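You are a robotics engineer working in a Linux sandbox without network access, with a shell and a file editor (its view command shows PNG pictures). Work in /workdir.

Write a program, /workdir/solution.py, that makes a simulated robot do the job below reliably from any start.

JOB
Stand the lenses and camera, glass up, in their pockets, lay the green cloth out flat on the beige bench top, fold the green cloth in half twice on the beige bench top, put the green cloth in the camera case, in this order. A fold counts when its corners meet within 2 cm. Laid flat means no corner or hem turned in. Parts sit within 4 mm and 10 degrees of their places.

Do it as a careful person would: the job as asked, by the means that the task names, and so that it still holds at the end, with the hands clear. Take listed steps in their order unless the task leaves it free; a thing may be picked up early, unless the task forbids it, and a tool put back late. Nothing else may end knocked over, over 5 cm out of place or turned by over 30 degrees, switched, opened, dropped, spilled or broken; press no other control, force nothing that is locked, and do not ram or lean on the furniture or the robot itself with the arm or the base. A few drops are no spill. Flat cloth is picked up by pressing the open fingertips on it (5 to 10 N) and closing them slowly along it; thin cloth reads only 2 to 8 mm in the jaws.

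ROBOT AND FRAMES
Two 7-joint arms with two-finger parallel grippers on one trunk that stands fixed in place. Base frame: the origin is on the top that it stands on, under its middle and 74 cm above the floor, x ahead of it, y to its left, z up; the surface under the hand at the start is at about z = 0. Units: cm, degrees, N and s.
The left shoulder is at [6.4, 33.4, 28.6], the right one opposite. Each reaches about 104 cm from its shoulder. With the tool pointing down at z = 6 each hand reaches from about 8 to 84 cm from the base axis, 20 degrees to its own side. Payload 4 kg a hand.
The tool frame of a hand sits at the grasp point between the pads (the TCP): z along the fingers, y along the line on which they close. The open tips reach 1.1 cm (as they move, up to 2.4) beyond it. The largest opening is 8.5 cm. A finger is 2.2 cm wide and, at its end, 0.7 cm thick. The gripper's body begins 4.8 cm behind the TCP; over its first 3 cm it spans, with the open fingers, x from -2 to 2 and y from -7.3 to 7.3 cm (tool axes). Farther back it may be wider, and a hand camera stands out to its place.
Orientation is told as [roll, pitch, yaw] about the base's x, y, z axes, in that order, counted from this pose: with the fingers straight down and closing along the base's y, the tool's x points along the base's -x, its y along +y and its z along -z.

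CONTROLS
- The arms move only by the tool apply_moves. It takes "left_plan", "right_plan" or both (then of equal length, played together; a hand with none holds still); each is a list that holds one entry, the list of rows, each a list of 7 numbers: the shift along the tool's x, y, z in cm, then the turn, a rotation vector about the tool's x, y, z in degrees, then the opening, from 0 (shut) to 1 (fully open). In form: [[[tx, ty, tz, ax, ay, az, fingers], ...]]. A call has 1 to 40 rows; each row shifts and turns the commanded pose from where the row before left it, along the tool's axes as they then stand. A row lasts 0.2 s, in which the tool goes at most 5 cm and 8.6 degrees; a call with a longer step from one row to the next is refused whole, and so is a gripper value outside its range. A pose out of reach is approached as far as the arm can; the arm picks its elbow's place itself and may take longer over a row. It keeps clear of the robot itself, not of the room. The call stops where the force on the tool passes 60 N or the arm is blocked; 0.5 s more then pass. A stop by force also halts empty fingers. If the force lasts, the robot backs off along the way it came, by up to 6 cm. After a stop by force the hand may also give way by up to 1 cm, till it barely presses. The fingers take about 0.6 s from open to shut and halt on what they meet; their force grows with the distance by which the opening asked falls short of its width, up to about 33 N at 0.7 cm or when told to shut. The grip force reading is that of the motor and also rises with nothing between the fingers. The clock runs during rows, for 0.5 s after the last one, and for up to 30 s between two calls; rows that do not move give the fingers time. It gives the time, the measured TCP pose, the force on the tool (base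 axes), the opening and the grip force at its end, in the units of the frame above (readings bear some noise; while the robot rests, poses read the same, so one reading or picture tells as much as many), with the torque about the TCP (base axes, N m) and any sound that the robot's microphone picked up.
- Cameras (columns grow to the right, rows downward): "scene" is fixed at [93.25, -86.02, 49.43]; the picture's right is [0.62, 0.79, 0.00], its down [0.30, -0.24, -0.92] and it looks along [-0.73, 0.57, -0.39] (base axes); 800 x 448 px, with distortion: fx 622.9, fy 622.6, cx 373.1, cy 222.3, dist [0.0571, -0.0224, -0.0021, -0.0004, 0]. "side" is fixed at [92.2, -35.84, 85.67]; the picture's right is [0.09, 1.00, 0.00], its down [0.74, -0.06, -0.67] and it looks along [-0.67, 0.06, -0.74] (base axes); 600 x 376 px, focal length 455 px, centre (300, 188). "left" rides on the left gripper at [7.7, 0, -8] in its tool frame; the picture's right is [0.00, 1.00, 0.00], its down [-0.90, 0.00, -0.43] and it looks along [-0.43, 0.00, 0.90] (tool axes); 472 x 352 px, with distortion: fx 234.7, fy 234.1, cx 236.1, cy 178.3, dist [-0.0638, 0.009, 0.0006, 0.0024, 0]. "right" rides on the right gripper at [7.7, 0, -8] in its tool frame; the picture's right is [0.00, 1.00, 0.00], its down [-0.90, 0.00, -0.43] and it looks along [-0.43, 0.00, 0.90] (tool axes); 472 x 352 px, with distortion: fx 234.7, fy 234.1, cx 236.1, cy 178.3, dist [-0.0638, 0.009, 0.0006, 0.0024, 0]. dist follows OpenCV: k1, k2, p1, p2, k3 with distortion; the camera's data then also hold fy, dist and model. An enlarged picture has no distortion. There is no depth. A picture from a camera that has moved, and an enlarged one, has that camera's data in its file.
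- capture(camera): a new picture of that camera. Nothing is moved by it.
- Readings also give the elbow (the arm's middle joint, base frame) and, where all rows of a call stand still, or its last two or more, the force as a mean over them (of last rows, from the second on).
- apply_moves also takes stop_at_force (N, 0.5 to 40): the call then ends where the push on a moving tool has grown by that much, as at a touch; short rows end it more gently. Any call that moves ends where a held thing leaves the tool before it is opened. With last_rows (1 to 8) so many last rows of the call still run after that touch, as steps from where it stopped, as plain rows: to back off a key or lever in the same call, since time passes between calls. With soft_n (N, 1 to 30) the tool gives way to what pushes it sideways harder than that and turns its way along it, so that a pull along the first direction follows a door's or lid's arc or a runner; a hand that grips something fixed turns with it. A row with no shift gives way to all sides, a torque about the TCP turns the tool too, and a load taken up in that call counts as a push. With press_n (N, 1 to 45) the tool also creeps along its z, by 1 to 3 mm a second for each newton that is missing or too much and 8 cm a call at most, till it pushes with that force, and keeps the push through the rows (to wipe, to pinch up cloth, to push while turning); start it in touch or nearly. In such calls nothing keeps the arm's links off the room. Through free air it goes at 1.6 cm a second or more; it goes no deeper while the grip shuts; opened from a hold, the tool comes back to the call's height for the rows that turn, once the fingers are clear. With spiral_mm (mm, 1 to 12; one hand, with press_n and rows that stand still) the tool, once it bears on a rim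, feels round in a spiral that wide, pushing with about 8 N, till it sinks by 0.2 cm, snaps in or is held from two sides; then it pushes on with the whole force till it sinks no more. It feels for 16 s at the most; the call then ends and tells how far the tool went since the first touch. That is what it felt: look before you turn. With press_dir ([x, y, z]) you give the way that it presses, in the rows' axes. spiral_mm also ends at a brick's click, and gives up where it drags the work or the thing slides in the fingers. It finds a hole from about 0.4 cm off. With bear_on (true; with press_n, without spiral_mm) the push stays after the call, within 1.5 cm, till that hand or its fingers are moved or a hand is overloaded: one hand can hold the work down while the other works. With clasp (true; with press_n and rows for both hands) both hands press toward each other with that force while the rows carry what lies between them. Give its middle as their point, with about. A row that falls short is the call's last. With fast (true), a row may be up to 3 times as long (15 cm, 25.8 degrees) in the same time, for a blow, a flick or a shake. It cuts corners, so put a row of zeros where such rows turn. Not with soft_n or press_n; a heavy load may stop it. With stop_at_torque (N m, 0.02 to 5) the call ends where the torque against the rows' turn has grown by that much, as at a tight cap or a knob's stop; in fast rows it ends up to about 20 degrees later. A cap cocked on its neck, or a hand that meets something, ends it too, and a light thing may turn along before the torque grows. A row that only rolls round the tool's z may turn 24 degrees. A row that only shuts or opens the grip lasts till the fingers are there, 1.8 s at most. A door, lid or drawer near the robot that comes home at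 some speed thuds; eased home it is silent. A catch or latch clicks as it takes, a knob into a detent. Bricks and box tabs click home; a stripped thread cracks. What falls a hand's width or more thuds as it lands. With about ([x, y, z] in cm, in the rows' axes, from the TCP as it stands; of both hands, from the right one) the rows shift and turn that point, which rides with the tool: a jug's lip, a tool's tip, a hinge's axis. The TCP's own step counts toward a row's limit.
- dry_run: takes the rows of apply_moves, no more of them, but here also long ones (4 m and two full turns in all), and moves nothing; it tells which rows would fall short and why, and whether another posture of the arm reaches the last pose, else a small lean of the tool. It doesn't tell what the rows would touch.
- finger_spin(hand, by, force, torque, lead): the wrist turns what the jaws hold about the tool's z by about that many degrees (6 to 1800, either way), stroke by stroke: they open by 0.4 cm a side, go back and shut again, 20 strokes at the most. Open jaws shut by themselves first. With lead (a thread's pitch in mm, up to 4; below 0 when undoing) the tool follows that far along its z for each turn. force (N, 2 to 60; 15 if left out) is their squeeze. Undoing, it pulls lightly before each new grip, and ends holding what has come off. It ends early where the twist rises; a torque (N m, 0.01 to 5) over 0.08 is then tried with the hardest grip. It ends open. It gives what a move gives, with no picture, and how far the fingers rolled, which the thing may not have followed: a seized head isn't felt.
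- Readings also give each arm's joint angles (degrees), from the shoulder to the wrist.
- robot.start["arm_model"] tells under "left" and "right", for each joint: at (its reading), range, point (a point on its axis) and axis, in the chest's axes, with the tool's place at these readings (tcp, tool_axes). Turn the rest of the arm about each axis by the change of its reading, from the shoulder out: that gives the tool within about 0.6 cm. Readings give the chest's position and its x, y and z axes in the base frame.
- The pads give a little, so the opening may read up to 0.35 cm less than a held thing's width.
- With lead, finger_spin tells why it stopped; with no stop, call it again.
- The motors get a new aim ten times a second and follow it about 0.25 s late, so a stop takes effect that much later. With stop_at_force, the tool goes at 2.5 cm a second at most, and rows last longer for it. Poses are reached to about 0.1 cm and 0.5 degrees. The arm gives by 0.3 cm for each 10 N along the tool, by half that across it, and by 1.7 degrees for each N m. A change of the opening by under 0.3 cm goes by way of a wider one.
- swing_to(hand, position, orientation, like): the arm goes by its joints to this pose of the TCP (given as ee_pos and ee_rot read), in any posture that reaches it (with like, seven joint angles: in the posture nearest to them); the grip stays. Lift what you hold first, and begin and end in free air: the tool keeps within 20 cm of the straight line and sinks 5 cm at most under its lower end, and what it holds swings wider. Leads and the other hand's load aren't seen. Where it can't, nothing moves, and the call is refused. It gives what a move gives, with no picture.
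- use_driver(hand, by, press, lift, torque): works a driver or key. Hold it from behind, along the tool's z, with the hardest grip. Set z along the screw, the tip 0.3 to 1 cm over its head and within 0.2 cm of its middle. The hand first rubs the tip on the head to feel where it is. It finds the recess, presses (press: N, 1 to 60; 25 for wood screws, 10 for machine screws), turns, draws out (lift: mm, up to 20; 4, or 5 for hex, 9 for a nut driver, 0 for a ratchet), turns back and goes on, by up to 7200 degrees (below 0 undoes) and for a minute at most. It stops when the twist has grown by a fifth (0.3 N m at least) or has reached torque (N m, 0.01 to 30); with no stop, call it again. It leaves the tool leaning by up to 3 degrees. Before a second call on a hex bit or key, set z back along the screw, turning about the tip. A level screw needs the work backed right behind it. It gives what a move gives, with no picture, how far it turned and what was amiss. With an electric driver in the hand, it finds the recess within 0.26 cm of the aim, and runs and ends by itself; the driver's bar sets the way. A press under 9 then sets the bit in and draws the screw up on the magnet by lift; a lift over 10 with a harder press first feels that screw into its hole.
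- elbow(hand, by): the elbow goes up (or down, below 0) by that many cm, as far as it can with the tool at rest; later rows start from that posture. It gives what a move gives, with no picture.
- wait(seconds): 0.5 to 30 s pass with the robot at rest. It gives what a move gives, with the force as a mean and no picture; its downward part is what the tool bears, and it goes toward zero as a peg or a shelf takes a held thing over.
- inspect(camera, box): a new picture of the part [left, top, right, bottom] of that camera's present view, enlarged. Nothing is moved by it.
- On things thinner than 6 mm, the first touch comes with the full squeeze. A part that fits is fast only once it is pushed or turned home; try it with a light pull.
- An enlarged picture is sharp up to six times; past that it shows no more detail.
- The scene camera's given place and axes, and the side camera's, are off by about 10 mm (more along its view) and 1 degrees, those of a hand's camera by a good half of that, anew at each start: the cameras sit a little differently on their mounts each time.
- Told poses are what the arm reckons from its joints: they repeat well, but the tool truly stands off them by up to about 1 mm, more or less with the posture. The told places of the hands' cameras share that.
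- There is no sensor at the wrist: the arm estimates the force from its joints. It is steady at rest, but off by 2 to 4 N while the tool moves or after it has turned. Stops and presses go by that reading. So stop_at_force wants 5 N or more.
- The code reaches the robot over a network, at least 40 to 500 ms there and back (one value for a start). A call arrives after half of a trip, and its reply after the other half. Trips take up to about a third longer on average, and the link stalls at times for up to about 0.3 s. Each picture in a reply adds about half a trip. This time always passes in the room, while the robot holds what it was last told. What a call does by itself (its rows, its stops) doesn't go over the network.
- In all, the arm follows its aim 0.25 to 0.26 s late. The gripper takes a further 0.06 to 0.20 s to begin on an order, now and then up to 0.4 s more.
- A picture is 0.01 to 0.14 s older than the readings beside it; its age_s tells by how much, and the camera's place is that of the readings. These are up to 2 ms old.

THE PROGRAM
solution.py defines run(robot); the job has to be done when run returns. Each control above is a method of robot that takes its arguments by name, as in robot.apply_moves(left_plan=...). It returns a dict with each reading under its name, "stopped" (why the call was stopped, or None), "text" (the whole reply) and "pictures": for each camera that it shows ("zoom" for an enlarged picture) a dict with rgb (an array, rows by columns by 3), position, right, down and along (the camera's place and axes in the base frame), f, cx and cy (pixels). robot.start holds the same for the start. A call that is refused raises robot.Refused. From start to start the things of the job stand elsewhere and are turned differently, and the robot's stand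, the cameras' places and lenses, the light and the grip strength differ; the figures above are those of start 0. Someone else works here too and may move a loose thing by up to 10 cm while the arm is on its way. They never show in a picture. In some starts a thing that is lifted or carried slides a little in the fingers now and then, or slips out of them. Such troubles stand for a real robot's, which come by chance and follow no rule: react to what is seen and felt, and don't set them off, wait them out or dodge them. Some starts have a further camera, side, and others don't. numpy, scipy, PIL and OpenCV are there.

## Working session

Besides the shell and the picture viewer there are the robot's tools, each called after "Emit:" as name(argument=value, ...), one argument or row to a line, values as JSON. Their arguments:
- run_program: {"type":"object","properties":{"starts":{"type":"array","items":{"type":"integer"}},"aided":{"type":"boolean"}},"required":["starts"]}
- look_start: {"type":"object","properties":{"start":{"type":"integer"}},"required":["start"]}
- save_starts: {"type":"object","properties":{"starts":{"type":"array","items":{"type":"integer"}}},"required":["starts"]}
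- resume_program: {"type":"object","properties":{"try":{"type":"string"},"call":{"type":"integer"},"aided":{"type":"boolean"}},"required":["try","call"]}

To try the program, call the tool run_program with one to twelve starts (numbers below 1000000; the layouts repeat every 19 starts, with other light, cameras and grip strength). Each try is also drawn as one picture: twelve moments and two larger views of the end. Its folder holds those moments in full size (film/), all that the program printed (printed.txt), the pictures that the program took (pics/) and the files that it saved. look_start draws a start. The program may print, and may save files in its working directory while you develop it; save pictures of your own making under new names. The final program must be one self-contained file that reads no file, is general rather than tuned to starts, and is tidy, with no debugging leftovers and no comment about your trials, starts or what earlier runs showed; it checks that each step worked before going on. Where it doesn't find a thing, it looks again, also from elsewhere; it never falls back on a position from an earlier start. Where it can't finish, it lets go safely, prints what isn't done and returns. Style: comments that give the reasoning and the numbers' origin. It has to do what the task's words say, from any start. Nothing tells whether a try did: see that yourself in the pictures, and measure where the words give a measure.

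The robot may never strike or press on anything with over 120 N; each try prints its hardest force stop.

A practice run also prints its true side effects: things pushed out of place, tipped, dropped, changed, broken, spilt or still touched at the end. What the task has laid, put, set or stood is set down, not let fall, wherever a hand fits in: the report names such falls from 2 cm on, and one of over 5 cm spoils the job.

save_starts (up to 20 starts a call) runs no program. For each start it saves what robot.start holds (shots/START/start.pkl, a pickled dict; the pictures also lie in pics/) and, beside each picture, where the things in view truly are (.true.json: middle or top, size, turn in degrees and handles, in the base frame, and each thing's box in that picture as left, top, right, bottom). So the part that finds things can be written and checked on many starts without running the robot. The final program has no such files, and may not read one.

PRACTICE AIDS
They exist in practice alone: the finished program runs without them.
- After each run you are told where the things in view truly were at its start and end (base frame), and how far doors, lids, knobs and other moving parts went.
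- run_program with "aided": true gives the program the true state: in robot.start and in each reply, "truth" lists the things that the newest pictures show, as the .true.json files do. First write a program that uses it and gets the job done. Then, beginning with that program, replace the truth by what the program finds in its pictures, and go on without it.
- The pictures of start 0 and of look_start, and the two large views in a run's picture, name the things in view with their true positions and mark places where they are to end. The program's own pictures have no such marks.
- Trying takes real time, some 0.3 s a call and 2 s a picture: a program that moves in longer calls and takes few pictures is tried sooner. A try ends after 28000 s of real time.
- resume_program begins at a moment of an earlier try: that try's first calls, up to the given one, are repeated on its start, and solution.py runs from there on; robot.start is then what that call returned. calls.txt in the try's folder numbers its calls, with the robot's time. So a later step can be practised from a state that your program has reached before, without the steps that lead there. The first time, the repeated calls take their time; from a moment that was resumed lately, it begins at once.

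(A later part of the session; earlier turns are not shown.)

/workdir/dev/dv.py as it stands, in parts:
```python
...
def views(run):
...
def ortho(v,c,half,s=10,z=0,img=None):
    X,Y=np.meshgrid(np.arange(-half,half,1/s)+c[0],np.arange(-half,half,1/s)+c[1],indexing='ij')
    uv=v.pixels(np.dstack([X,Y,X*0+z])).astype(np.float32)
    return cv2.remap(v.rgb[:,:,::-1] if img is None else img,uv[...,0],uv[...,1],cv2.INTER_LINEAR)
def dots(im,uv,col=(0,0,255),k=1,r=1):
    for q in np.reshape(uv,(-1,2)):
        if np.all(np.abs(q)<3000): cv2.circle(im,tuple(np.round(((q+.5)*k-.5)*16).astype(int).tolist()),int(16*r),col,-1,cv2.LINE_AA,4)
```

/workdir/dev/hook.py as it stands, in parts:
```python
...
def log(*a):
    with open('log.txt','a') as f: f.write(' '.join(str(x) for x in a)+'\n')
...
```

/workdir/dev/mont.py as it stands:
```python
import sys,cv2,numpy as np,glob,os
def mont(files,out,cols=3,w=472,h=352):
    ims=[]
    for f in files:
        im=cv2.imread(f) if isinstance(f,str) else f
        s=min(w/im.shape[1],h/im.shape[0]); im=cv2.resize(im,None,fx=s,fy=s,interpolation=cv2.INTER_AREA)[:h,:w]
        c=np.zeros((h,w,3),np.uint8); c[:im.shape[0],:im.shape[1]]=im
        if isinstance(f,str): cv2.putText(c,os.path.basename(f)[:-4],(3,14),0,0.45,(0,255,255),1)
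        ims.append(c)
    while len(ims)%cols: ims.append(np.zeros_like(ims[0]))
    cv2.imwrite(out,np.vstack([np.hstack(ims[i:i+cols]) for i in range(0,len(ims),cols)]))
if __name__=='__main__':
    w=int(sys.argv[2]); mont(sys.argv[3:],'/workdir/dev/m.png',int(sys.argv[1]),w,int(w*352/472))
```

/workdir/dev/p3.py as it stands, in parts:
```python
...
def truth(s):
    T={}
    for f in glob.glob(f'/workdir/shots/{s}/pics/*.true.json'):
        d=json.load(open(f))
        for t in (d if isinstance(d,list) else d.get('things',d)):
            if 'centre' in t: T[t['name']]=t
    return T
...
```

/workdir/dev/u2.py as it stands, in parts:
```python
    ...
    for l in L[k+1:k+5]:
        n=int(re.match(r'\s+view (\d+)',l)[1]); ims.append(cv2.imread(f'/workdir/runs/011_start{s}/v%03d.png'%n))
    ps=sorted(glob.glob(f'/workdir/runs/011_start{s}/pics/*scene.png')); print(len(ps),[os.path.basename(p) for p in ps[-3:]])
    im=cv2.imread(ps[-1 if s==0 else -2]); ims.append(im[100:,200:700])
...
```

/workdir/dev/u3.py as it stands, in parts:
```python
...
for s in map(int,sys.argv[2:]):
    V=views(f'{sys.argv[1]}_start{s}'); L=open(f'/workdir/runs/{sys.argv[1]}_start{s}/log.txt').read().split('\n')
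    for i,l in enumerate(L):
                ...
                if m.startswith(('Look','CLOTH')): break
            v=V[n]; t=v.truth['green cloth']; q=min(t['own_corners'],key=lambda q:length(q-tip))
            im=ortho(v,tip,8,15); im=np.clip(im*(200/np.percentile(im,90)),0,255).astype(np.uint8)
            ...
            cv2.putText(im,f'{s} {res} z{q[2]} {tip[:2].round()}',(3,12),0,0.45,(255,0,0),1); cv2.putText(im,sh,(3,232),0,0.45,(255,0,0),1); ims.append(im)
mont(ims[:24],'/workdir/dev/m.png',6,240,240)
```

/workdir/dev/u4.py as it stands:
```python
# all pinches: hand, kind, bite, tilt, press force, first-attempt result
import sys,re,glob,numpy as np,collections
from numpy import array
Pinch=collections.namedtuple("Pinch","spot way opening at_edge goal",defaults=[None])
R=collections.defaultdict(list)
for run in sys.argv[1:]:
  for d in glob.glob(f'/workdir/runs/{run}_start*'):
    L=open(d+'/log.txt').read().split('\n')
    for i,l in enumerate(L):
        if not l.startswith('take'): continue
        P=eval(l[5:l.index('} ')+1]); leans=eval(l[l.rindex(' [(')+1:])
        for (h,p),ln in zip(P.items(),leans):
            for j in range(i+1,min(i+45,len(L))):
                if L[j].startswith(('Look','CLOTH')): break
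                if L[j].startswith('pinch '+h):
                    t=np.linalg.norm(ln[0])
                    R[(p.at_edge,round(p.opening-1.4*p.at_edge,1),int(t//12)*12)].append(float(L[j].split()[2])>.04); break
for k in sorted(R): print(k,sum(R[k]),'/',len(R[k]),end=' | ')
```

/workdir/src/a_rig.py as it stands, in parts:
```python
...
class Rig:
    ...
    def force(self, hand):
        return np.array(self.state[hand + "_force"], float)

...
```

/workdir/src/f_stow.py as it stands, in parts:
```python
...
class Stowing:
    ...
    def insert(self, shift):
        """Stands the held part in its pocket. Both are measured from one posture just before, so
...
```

View /workdir/dev/m2.png

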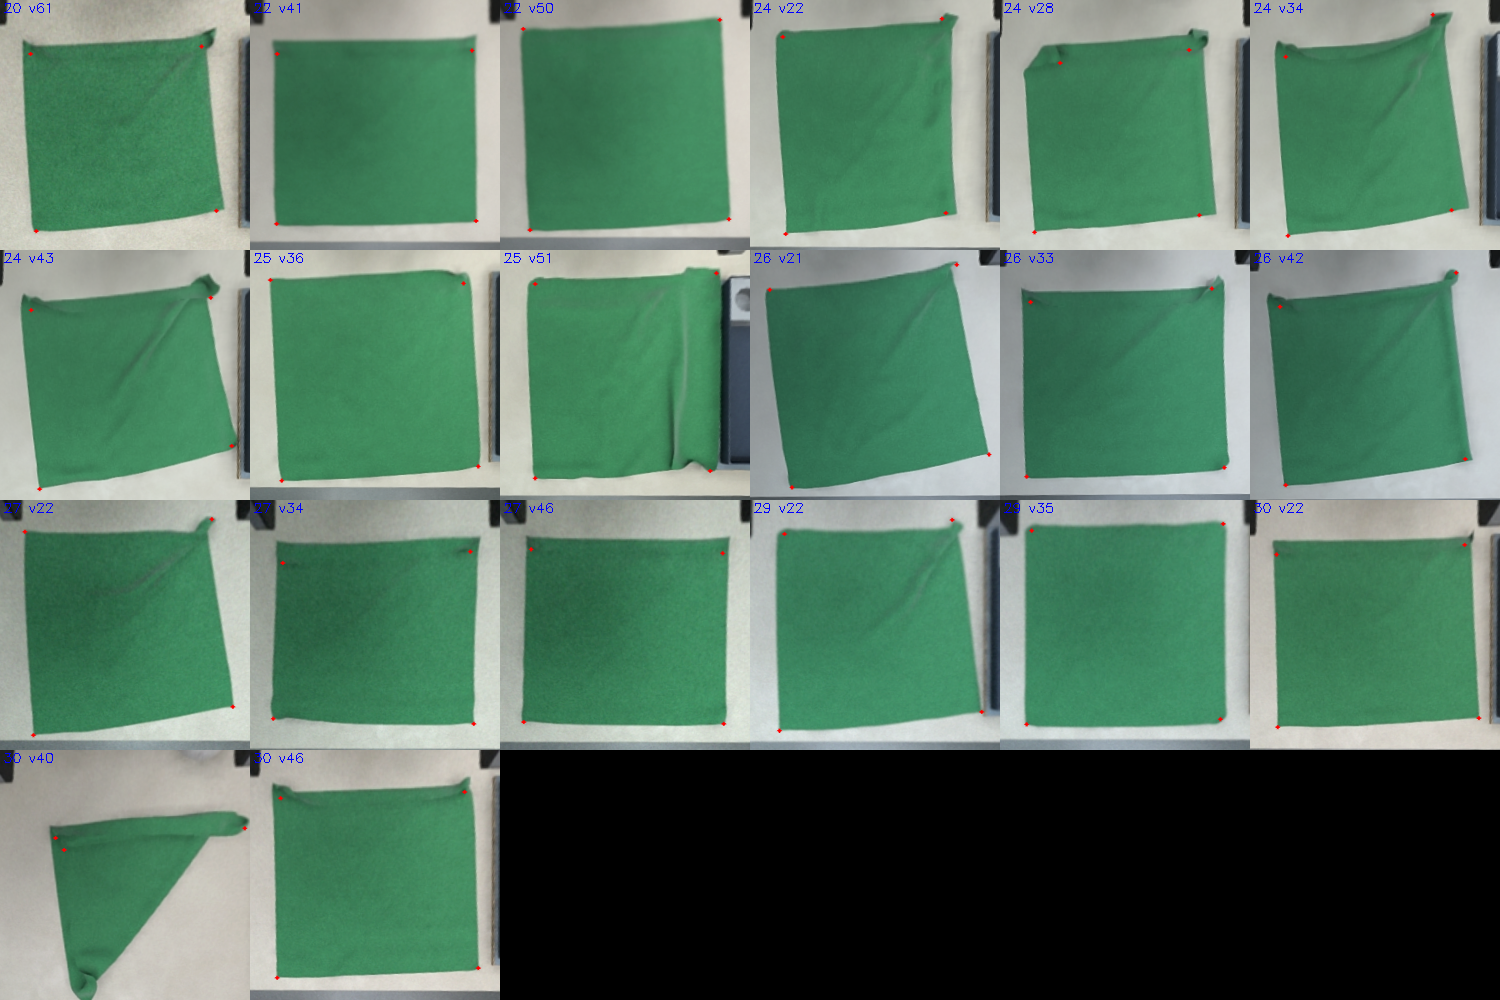

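```bash
cd /workdir && export OMP_NUM_THREADS=1
cat > dev/u5.py <<'E'
# fold 2: hanging picture + result
from dv import *
import re
ims=[]
for s in map(int,sys.argv[2:]):
    d=f'/workdir/runs/{sys.argv[1]}_start{s}'; V=views(d.split('/')[-1]); L=open(d+'/log.txt').read().split('\n')
    k=[i for i,l in enumerate(L) if re.match(r'SURVEY \w+ -> 2',l)][-1]
    calls=[l.split()[-1] for l in open(d+'/calls.txt')]
    nsc=sum(1 for i,l in enumerate(L) if l.startswith('CLOTH') and not L[i+1].startswith('SURVEY') and i>k)
    im=cv2.imread(sorted(glob.glob(d+'/pics/*scene.png'))[-nsc]).astype(float); g=(im[...,1]-im[...,2])/(im[...,1]+im[...,2]+20)>0.15; g&=im[...,1]>im[...,0]*1.15
    y,x=[int(np.median(a)) for a in np.nonzero(g)]; im=cv2.getRectSubPix(im.astype(np.uint8),(240,240),(x,y-20)); im=np.clip(im*(230/np.percentile(im,85)),0,255).astype(np.uint8)
    cv2.putText(im,str(s),(3,12),0,0.45,(0,0,255),1); ims.append(im)
    r=np.zeros((9,9,3),np.uint8)
    for l in L[k+1:]:
        m=re.match(r'\s+view (\d+)',l)
        if m: n=int(m[1])
        if l.startswith('SURVEY'):
            v=V[n]; t=v.truth['green cloth']; c=t['centre']; half=14; sc=125/half; r=ortho(v,c,half,sc); r=np.clip(r*(200/np.percentile(r,90)),0,255).astype(np.uint8)
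            for q in t['own_corners']: dots(r,[(q[1]-c[1]+half)*sc,(q[0]-c[0]+half)*sc],r=1.5)
            break
    ims.append(r)
mont(ims,'/workdir/dev/m.png',6,250,250)
E
python3 dev/u5.py 012 19 21 29 23 22 28 30; f() { sed -E 's/ el\[[^]]*\]//g; s/array|np.float64//g; s/([0-9]\.[0-9]{2})[0-9]+/\1/g; s/ +/ /g; s/stops so far.*//; s/ apply//' | cut -c1-${1:-150}; }; for s in 19 21 29 23 22 28; do echo == $s; sed -n '/^SURVEY halve/,/^CLOTH/p' runs/012_start$s/log.txt | grep -E -A3 '^pinch right|^pinch left' | grep -vE 'w6|w7|--' | f; done
```

```text
== 19
pinch left 0.56 3.8 [ 31.24 -40.33 0.8 ]
 #353 808s/2826 r [ 42.36 -46.93 2.6 ] F[ 0. 0. 13.] w1.12 g23 
pinch right 1.08 22.2 [ 42.07 -46.83 1.05]
 #355 818s/2901 l [ 45.96 -33.53 18.44] F[ 3. -1. -1.] w0.28 g26 r [ 53.7 -44.59 19.11] F[-1. 3. 3.] w0.37 g4 
 #356 822s/2935 l [ 61.88 -25.46 19.01] F[ 1. -1. -2.] w0.28 g26 r [ 62.41 -39.05 19.73] F[1. 4. 1.] w0.37 g4 
CLOTH [[56.9, -40.8, 14.1], [52.7, -38.8, 13.0], [52.6, -38.5, 12.3], [56.2, -40.0, 14.3]] 21.8 0.08 
== 21
pinch left 0.24 35.2 [ 33.99 -41.32 1.13]
 #107 277s/973 r [ 42.6 -46.69 2.75] F[2. 1. 7.] w0.96 g30 
pinch right 0.67 14.4 [ 42.04 -46.37 1.35]
 #109 287s/1065 l [ 45.99 -35.11 18.81] F[ 4. -4. 4.] w0.29 g35 r [ 51.89 -43.58 18.8 ] F[-3. 5. -2.] w0.31 g7 
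 #110 291s/1110 l [ 61.58 -27.8 19.46] F[-0. -6. 2.] w0.24 g35 r [ 62.52 -37.92 19.38] F[ 1. 2. -2.] w0.36 g9 
CLOTH [[58.4, -34.5, 6.5], [55.9, -39.3, 14.3], [55.2, -40.1, 13.6], [61.0, -36.7, 4.4]] 21.2 0.09 
== 29
pinch left 0.4 20.8 [ 33.19 -40.92 1.04]
 #219 582s/1977 r [ 42.42 -46.68 2.74] F[-1. -2. 9.] w0.36 g7 
pinch right 0.36 6.8 [ 41.9 -46.38 1.27]
 #221 592s/2055 l [ 45.91 -34.74 18.61] F[ 3. -7. 7.] w0.40 g21 r [ 52.44 -44.2 19. ] F[-5. 3. -1.] w0.36 g7 
 #222 596s/2090 l [ 61.67 -27.59 19.28] F[ 0. -6. 5.] w0.32 g21 r [ 62.57 -38.93 19.67] F[-1. 4. -1.] w0.40 g8 
CLOTH [[57.6, -34.4, 9.7], [59.5, -35.3, 7.2], [57.6, -34.5, 7.1], [56.8, -34.2, 8.3]] 21.6 0.08 
== 23
pinch left 0.29 31.6 [ 31.79 -39.27 1.03]
 #232 502s/2023 r [ 42.96 -46.1 2.82] F[-0. 2. 9.] w0.65 g5 
pinch right 0.29 30.8 [ 42.09 -45.6 1.53]
 #234 508s/2060 l [ 62.01 -25.81 19.55] F[-1. 0. 1.] w0.29 g32 r [ 62.33 -39.45 19.6 ] F[ 1. -1. 0.] w0.29 g31 
CLOTH [[62.2, -40.7, 2.3], [61.9, -41.3, 1.8], [60.7, -41.5, 2.8], [63.3, -41.6, 3.8]] 20.0 0.06 
== 22
pinch right 0.26 7.7 [ 45.67 -34.8 1.17]
 #291 602s/2171 r [ 62.68 -26.51 21.97] F[-1. -2. 1.] w0.26 g8 
CLOTH [[61.6, -32.2, 0.8], [63.1, -32.3, 3.5], [63.9, -34.0, 4.8], [59.7, -32.0, 2.2]] 21.1 0.08 
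== 28
pinch right 0.24 44.1 [ 45.72 -34.89 1.08]
 #159 335s/1242 r [ 62.4 -26.47 21.38] F[-2. 1. 2.] w0.24 g44 
CLOTH [[62.9, -33.9, 4.2], [63.3, -31.8, 3.9], [63.5, -32.4, 0.7], [63.5, -32.3, 1.6]] 20.7 0.07 
```

View /workdir/dev/m.png

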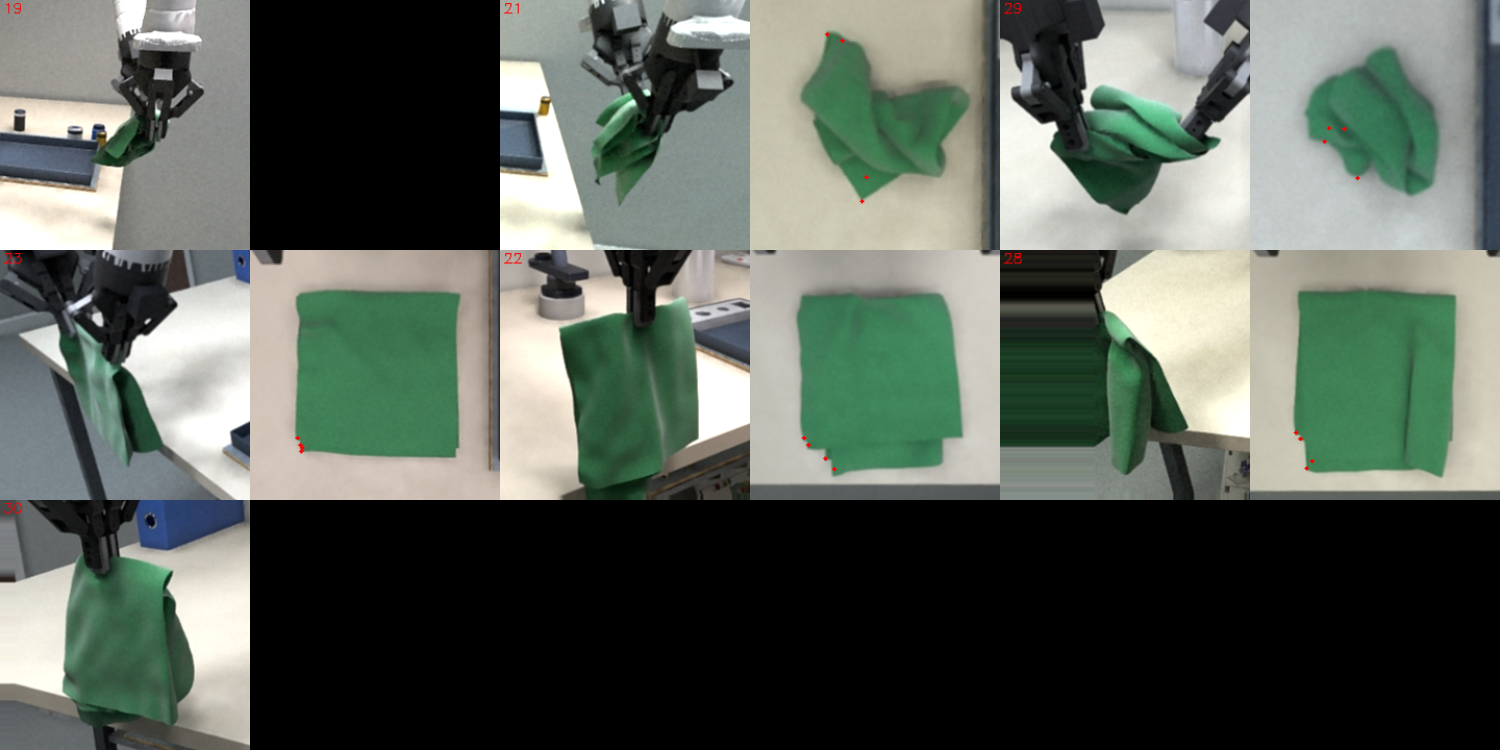

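```bash
cd /workdir && for d in 011_start0 011_start5 012_start19 012_start21 012_start29; do echo $d $(ls runs/$d/film | tail -4); done; for d in 012_start{19,21,22,23,25,28,29,30}; do echo -n "$d "; grep -B1 '^SURVEY halve' runs/$d/log.txt | head -1; done;  f() { sed -E 's/ el\[[^]]*\]//g; s/array|np.float64//g; s/([0-9]\.[0-9]{2})[0-9]+/\1/g; s/ +/ /g; s/stops so far.*//; s/ apply//' | cut -c1-${1:-190}; }; for s in 22 28; do sed -n '/^SURVEY halve/,/^pinch/p' runs/012_start$s/log.txt | f; done; for d in 011_start{0,5,6,7} 012_start{21,28,23}; do echo -n "$d"; grep -B2 -E '^SURVEY (halve|fold1)' runs/$d/log.txt | head -1; done; python3 - <<'E'
import cv2,glob,sys
sys.path.insert(0,'dev')
from mont import mont
mont([cv2.imread(glob.glob(f'runs/{d}/film/{n}_*')[0]) for d,n in (('011_start0','10'),('012_start21','10'),('012_start29','10'),('011_start5','09'))],'dev/m.png',2,700,400)
E
```

```text
011_start0 08_250s.png 09_325s.png 10_400s.png 11_454s.png
011_start5 08_232s.png 09_266s.png 10_325s.png 11_388s.png
012_start19 08_573s.png 09_666s.png 10_756s.png 11_830s.png
012_start21 08_192s.png 09_227s.png 10_287s.png 11_314s.png
012_start29 08_369s.png 09_485s.png 10_550s.png 11_620s.png
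012_start19 CLOTH [[34.6, -63.1, 0.1], [53.2, -33.1, 0.5], [53.4, -32.9, 0.6], [35.2, -62.9, 0.1]] 1.0 0.51 
012_start21 CLOTH [[53.2, -32.9, 0.7], [33.3, -61.6, 0.1], [36.1, -63.0, 0.1], [53.6, -32.5, 0.9]] 2.2 0.5 
012_start22 CLOTH [[53.9, -52.6, 0.2], [54.6, -17.2, 0.4], [54.6, -17.4, 0.4], [54.2, -52.5, 0.7]] 1.0 0.51 
012_start23 CLOTH [[53.2, -31.6, 0.1], [35.8, -62.3, 0.2], [36.1, -62.0, 0.5], [53.1, -32.0, 0.1]] 1.0 0.51 
012_start25 CLOTH [[53.5, -31.9, 0.1], [35.3, -62.0, 0.1], [35.6, -61.9, 0.1], [52.5, -31.4, 0.4]] 2.3 0.5 
012_start28 CLOTH [[54.4, -52.7, 0.4], [54.3, -51.9, 0.1], [54.4, -16.9, 0.1], [54.6, -17.3, 0.2]] 0.9 0.51 
012_start29 CLOTH [[35.1, -62.6, 1.0], [52.3, -33.2, 1.1], [53.4, -32.2, 0.1], [35.4, -62.1, 0.1]] 1.1 0.51 
012_start30 CLOTH [[54.5, -24.8, 0.1], [54.9, -25.0, 0.1], [53.8, -60.0, 0.1], [54.1, -59.2, 0.1]] 1.0 0.5 
SURVEY halve -> 2 area 632 gaps [0.43 0.3 0.43 0.44] sides [35.32 18.04 35.87 17.95] wav 0.61 [[37.1, -16.9], [36.4, -52.2], [54.4, -52.9], [55.0, -17.0]]
take {'right': Pinch(spot=([ 45.75, -34.75, 0. ]), way=88.77, opening=6, at_edge=False, goal=None)} 1.47 [(([ 0., -0., 0.]), 178.77)]
 #285 589s/2099 r [ 45.57 -34.77 6.83] F[ 2. 2. -1.] w6.04 g0 
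 view 54 right #286
shift_in [ 0. 0. -0.] 0.0 209.87
 #287 590s/2103 r [ 45.74 -34.75 2.57] F[ 3. 0. -0.] w6.04 g0 
 #288 592s/2111 r [ 45.8 -34.71 2.03] F[2. 0. 6.] w6.07 g2 
 #289 597s/2138 r [ 45.85 -34.64 2.6 ] F[2. 2. 7.] w0.92 g25 
 #290 597s/2143 r [ 45.67 -34.8 3.57] F[ 2. -0. -2.] w0.26 g8 
pinch right 0.26 7.7 [ 45.67 -34.8 1.17]
SURVEY halve -> 2 area 639 gaps [0.26 0.54 0.56 0.58] sides [35.12 18.09 36.68 18.09] wav 0.60 [[36.7, -17.2], [36.7, -52.3], [54.7, -53.3], [54.8, -16.6]]
take {'right': Pinch(spot=([ 45.73, -34.87, 0. ]), way=89.44, opening=7, at_edge=False, goal=None)} 1.48 [(([ 0., -0., 0.]), 179.44)]
 #152 320s/1167 r [ 45.67 -34.77 6.52] F[-1. -3. 1.] w7.00 g0 
 view 32 right #153
shift_in [ 0. 0. -0.] 0.0 218.1
 #154 322s/1170 r [ 45.78 -34.82 2.34] F[-2. -3. 1.] w7.00 g0 
 #155 324s/1177 r [ 45.8 -34.81 1.76] F[-2. -3. 8.] w7.04 g2 
 #156 328s/1199 r [ 45.9 -34.95 2.57] F[-3. -4. 9.] w0.33 g9 
regrip 0.33 9.0
 #157 330s/1209 r [ 45.9 -34.96 2.59] F[-3. -3. 2.] w0.24 g44 
 #158 330s/1213 r [ 45.74 -34.89 3.48] F[-2. -4. -1.] w0.24 g44 
pinch right 0.24 44.1 [ 45.72 -34.89 1.08]
011_start0   view 37 right #154
011_start5   view 32 right #128
011_start6   view 32 right #123
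011_start7   view 31 right #122
012_start21   view 25 right #95
012_start28   view 31 right #151
012_start23   view 45 right #221
```

View /workdir/dev/m.png

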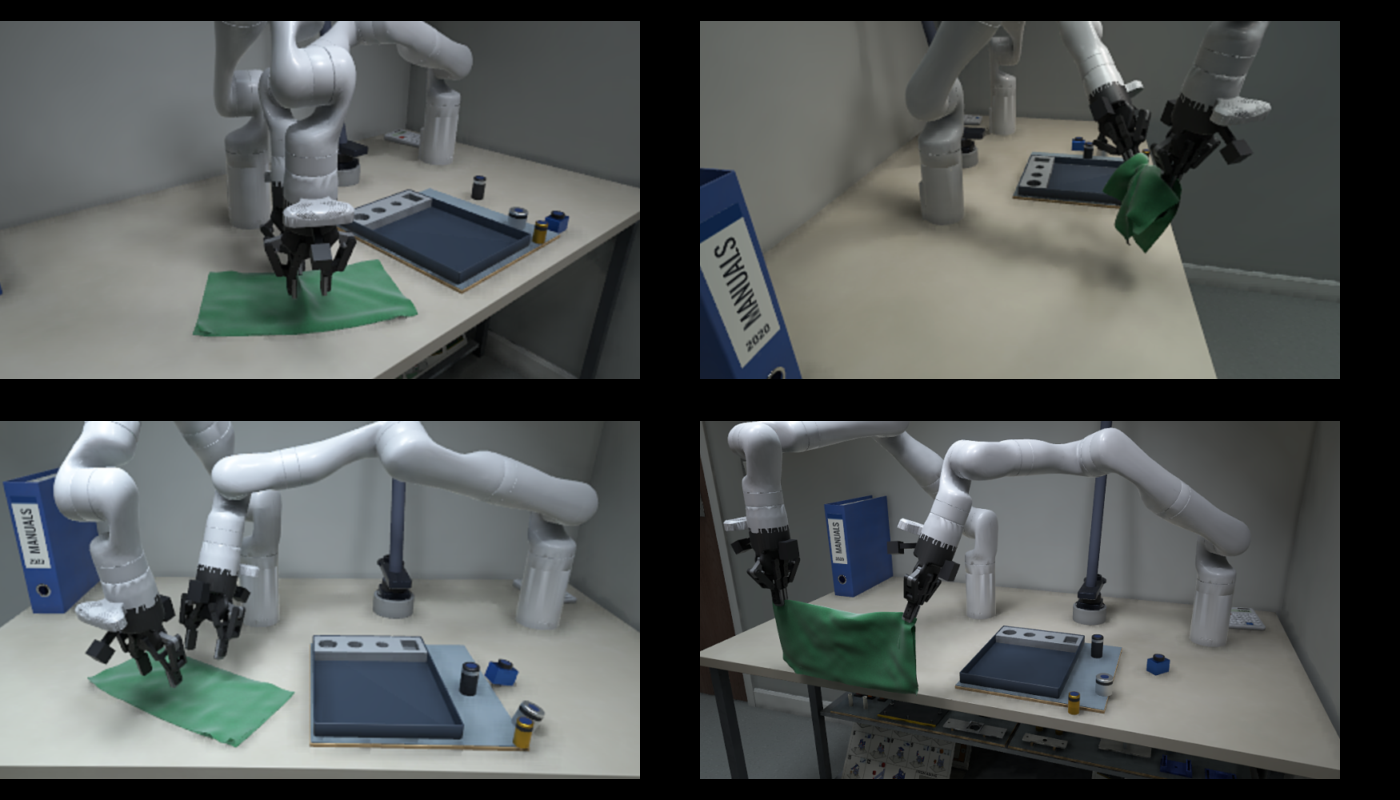

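```bash
cd /workdir && ls -la . src dev && wc -l src/*.py
```

```text
.:
total 140
drwxr-xr-x  8 agent agent  4096 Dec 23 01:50 .
drwxr-xr-x 22 root  root   4096 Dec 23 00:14 ..
drwxr-xr-x  2 agent agent  4096 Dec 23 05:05 dev
drwxr-xr-x  2 agent agent  4096 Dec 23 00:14 pics
drwxr-xr-x 85 agent agent  4096 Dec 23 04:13 runs
drwxr-xr-x 22 agent agent  4096 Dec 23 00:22 shots
-rw-r--r--  1 agent agent 98352 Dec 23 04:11 solution.py
drwxr-xr-x  2 agent agent  4096 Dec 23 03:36 src
drwxr-xr-x  3 agent agent  4096 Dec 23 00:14 start0

dev:
total 132536
drwxr-xr-x 2 agent agent      4096 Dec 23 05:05 .
drwxr-xr-x 8 agent agent      4096 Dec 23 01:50 ..
-rw-r--r-- 1 agent agent      2831 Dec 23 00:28 base0.py
-rw-r--r-- 1 agent agent 120589096 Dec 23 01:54 c1.pkl
-rw-r--r-- 1 agent agent      1832 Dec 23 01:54 c1.py
-rw-r--r-- 1 agent agent      1813 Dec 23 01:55 c2.py
-rw-r--r-- 1 agent agent      1959 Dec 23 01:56 c3.py
-rw-r--r-- 1 agent agent       533 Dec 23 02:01 c4.py
-rw-r--r-- 1 agent agent       724 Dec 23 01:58 c5.py
-rw-r--r-- 1 agent agent       521 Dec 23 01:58 c6.py
-rw-r--r-- 1 agent agent      1061 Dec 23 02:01 c7.py
-rw-r--r-- 1 agent agent      2690 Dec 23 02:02 cal6.pkl
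-rw-r--r-- 1 agent agent      1287 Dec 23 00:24 cam.py
-rw-r--r-- 1 agent agent      1537 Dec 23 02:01 dv.py
-rw-r--r-- 1 agent agent      1976 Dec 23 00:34 exp1.py
-rw-r--r-- 1 agent agent      1490 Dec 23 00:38 exp2.py
-rw-r--r-- 1 agent agent      5347 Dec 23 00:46 exp3.py
-rw-r--r-- 1 agent agent     10252 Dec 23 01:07 exp4.py
-rw-r--r-- 1 agent agent       435 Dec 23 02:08 exp5.py
-rw-r--r-- 1 agent agent      3553 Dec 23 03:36 exp6.py
-rw-r--r-- 1 agent agent      1238 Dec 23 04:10 exp7.py
-rw-r--r-- 1 agent agent     10581 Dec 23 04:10 h_cloth_011.py
-rw-r--r-- 1 agent agent      2309 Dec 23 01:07 hook.py
-rwxr-xr-x 1 agent agent       193 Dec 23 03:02 keys.sh
-rw-r--r-- 1 agent agent    907321 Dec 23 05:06 m.png
-rw-r--r-- 1 agent agent   1540210 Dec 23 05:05 m2.png
-rw-r--r-- 1 agent agent      3623 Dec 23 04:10 mock.py
-rw-r--r-- 1 agent agent       735 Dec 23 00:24 mont.py
-rw-r--r-- 1 agent agent      1169 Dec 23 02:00 p0.py
-rw-r--r-- 1 agent agent      1232 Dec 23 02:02 p1.py
-rw-r--r-- 1 agent agent       813 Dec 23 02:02 p2.py
-rw-r--r-- 1 agent agent      1250 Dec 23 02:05 p3.py
-rw-r--r-- 1 agent agent      8135 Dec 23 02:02 parts6.pkl
-rw-r--r-- 1 agent agent       587 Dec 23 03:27 q1.py
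-rw-r--r-- 1 agent agent       685 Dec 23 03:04 q2.py
-rw-r--r-- 1 agent agent       995 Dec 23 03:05 q3.py
-rw-r--r-- 1 agent agent      1630 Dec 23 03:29 q4.py
-rw-r--r-- 1 agent agent   3054859 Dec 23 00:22 scene0.png
-rw-r--r-- 1 agent agent   2970964 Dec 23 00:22 scene1.png
-rw-r--r-- 1 agent agent   3177286 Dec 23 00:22 side0.png
-rw-r--r-- 1 agent agent   3234063 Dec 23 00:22 side1.png
-rw-r--r-- 1 agent agent      1030 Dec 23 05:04 sum.py
-rw-r--r-- 1 agent agent       919 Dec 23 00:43 t1.py
-rw-r--r-- 1 agent agent       330 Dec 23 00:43 t2.py
-rw-r--r-- 1 agent agent      1070 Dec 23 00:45 t3.py
-rw-r--r-- 1 agent agent       572 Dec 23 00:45 t4.py
-rw-r--r-- 1 agent agent       898 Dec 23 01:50 t5.py
-rw-r--r-- 1 agent agent      1126 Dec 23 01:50 t6.py
-rw-r--r-- 1 agent agent      1024 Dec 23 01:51 t7.py
-rw-r--r-- 1 agent agent      1227 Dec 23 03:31 t8.py
-rw-r--r-- 1 agent agent       443 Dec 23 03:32 t9.py
-rw-r--r-- 1 agent agent       854 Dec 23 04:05 u1.py
-rw-r--r-- 1 agent agent       571 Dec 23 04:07 u2.py
-rw-r--r-- 1 agent agent      1337 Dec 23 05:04 u3.py
-rw-r--r-- 1 agent agent       962 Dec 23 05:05 u4.py
-rw-r--r-- 1 agent agent      1356 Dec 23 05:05 u5.py

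src:
total 116
drwxr-xr-x 2 agent agent  4096 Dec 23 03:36 .
drwxr-xr-x 8 agent agent  4096 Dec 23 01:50 ..
-rw-r--r-- 1 agent agent 18051 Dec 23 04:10 a_rig.py
-rw-r--r-- 1 agent agent 10856 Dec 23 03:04 b_case.py
-rw-r--r-- 1 agent agent 12914 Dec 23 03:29 c_parts.py
-rw-r--r-- 1 agent agent  6394 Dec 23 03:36 d_clothsee.py
-rw-r--r-- 1 agent agent  9700 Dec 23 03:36 e_scene.py
-rw-r--r-- 1 agent agent 14012 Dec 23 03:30 f_stow.py
-rw-r--r-- 1 agent agent  6885 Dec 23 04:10 g_pinch.py
-rw-r--r-- 1 agent agent 15993 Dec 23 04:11 h_cloth.py
  401 src/a_rig.py
  210 src/b_case.py
  254 src/c_parts.py
  120 src/d_clothsee.py
  195 src/e_scene.py
  258 src/f_stow.py
  124 src/g_pinch.py
  287 src/h_cloth.py
 1849 total
```

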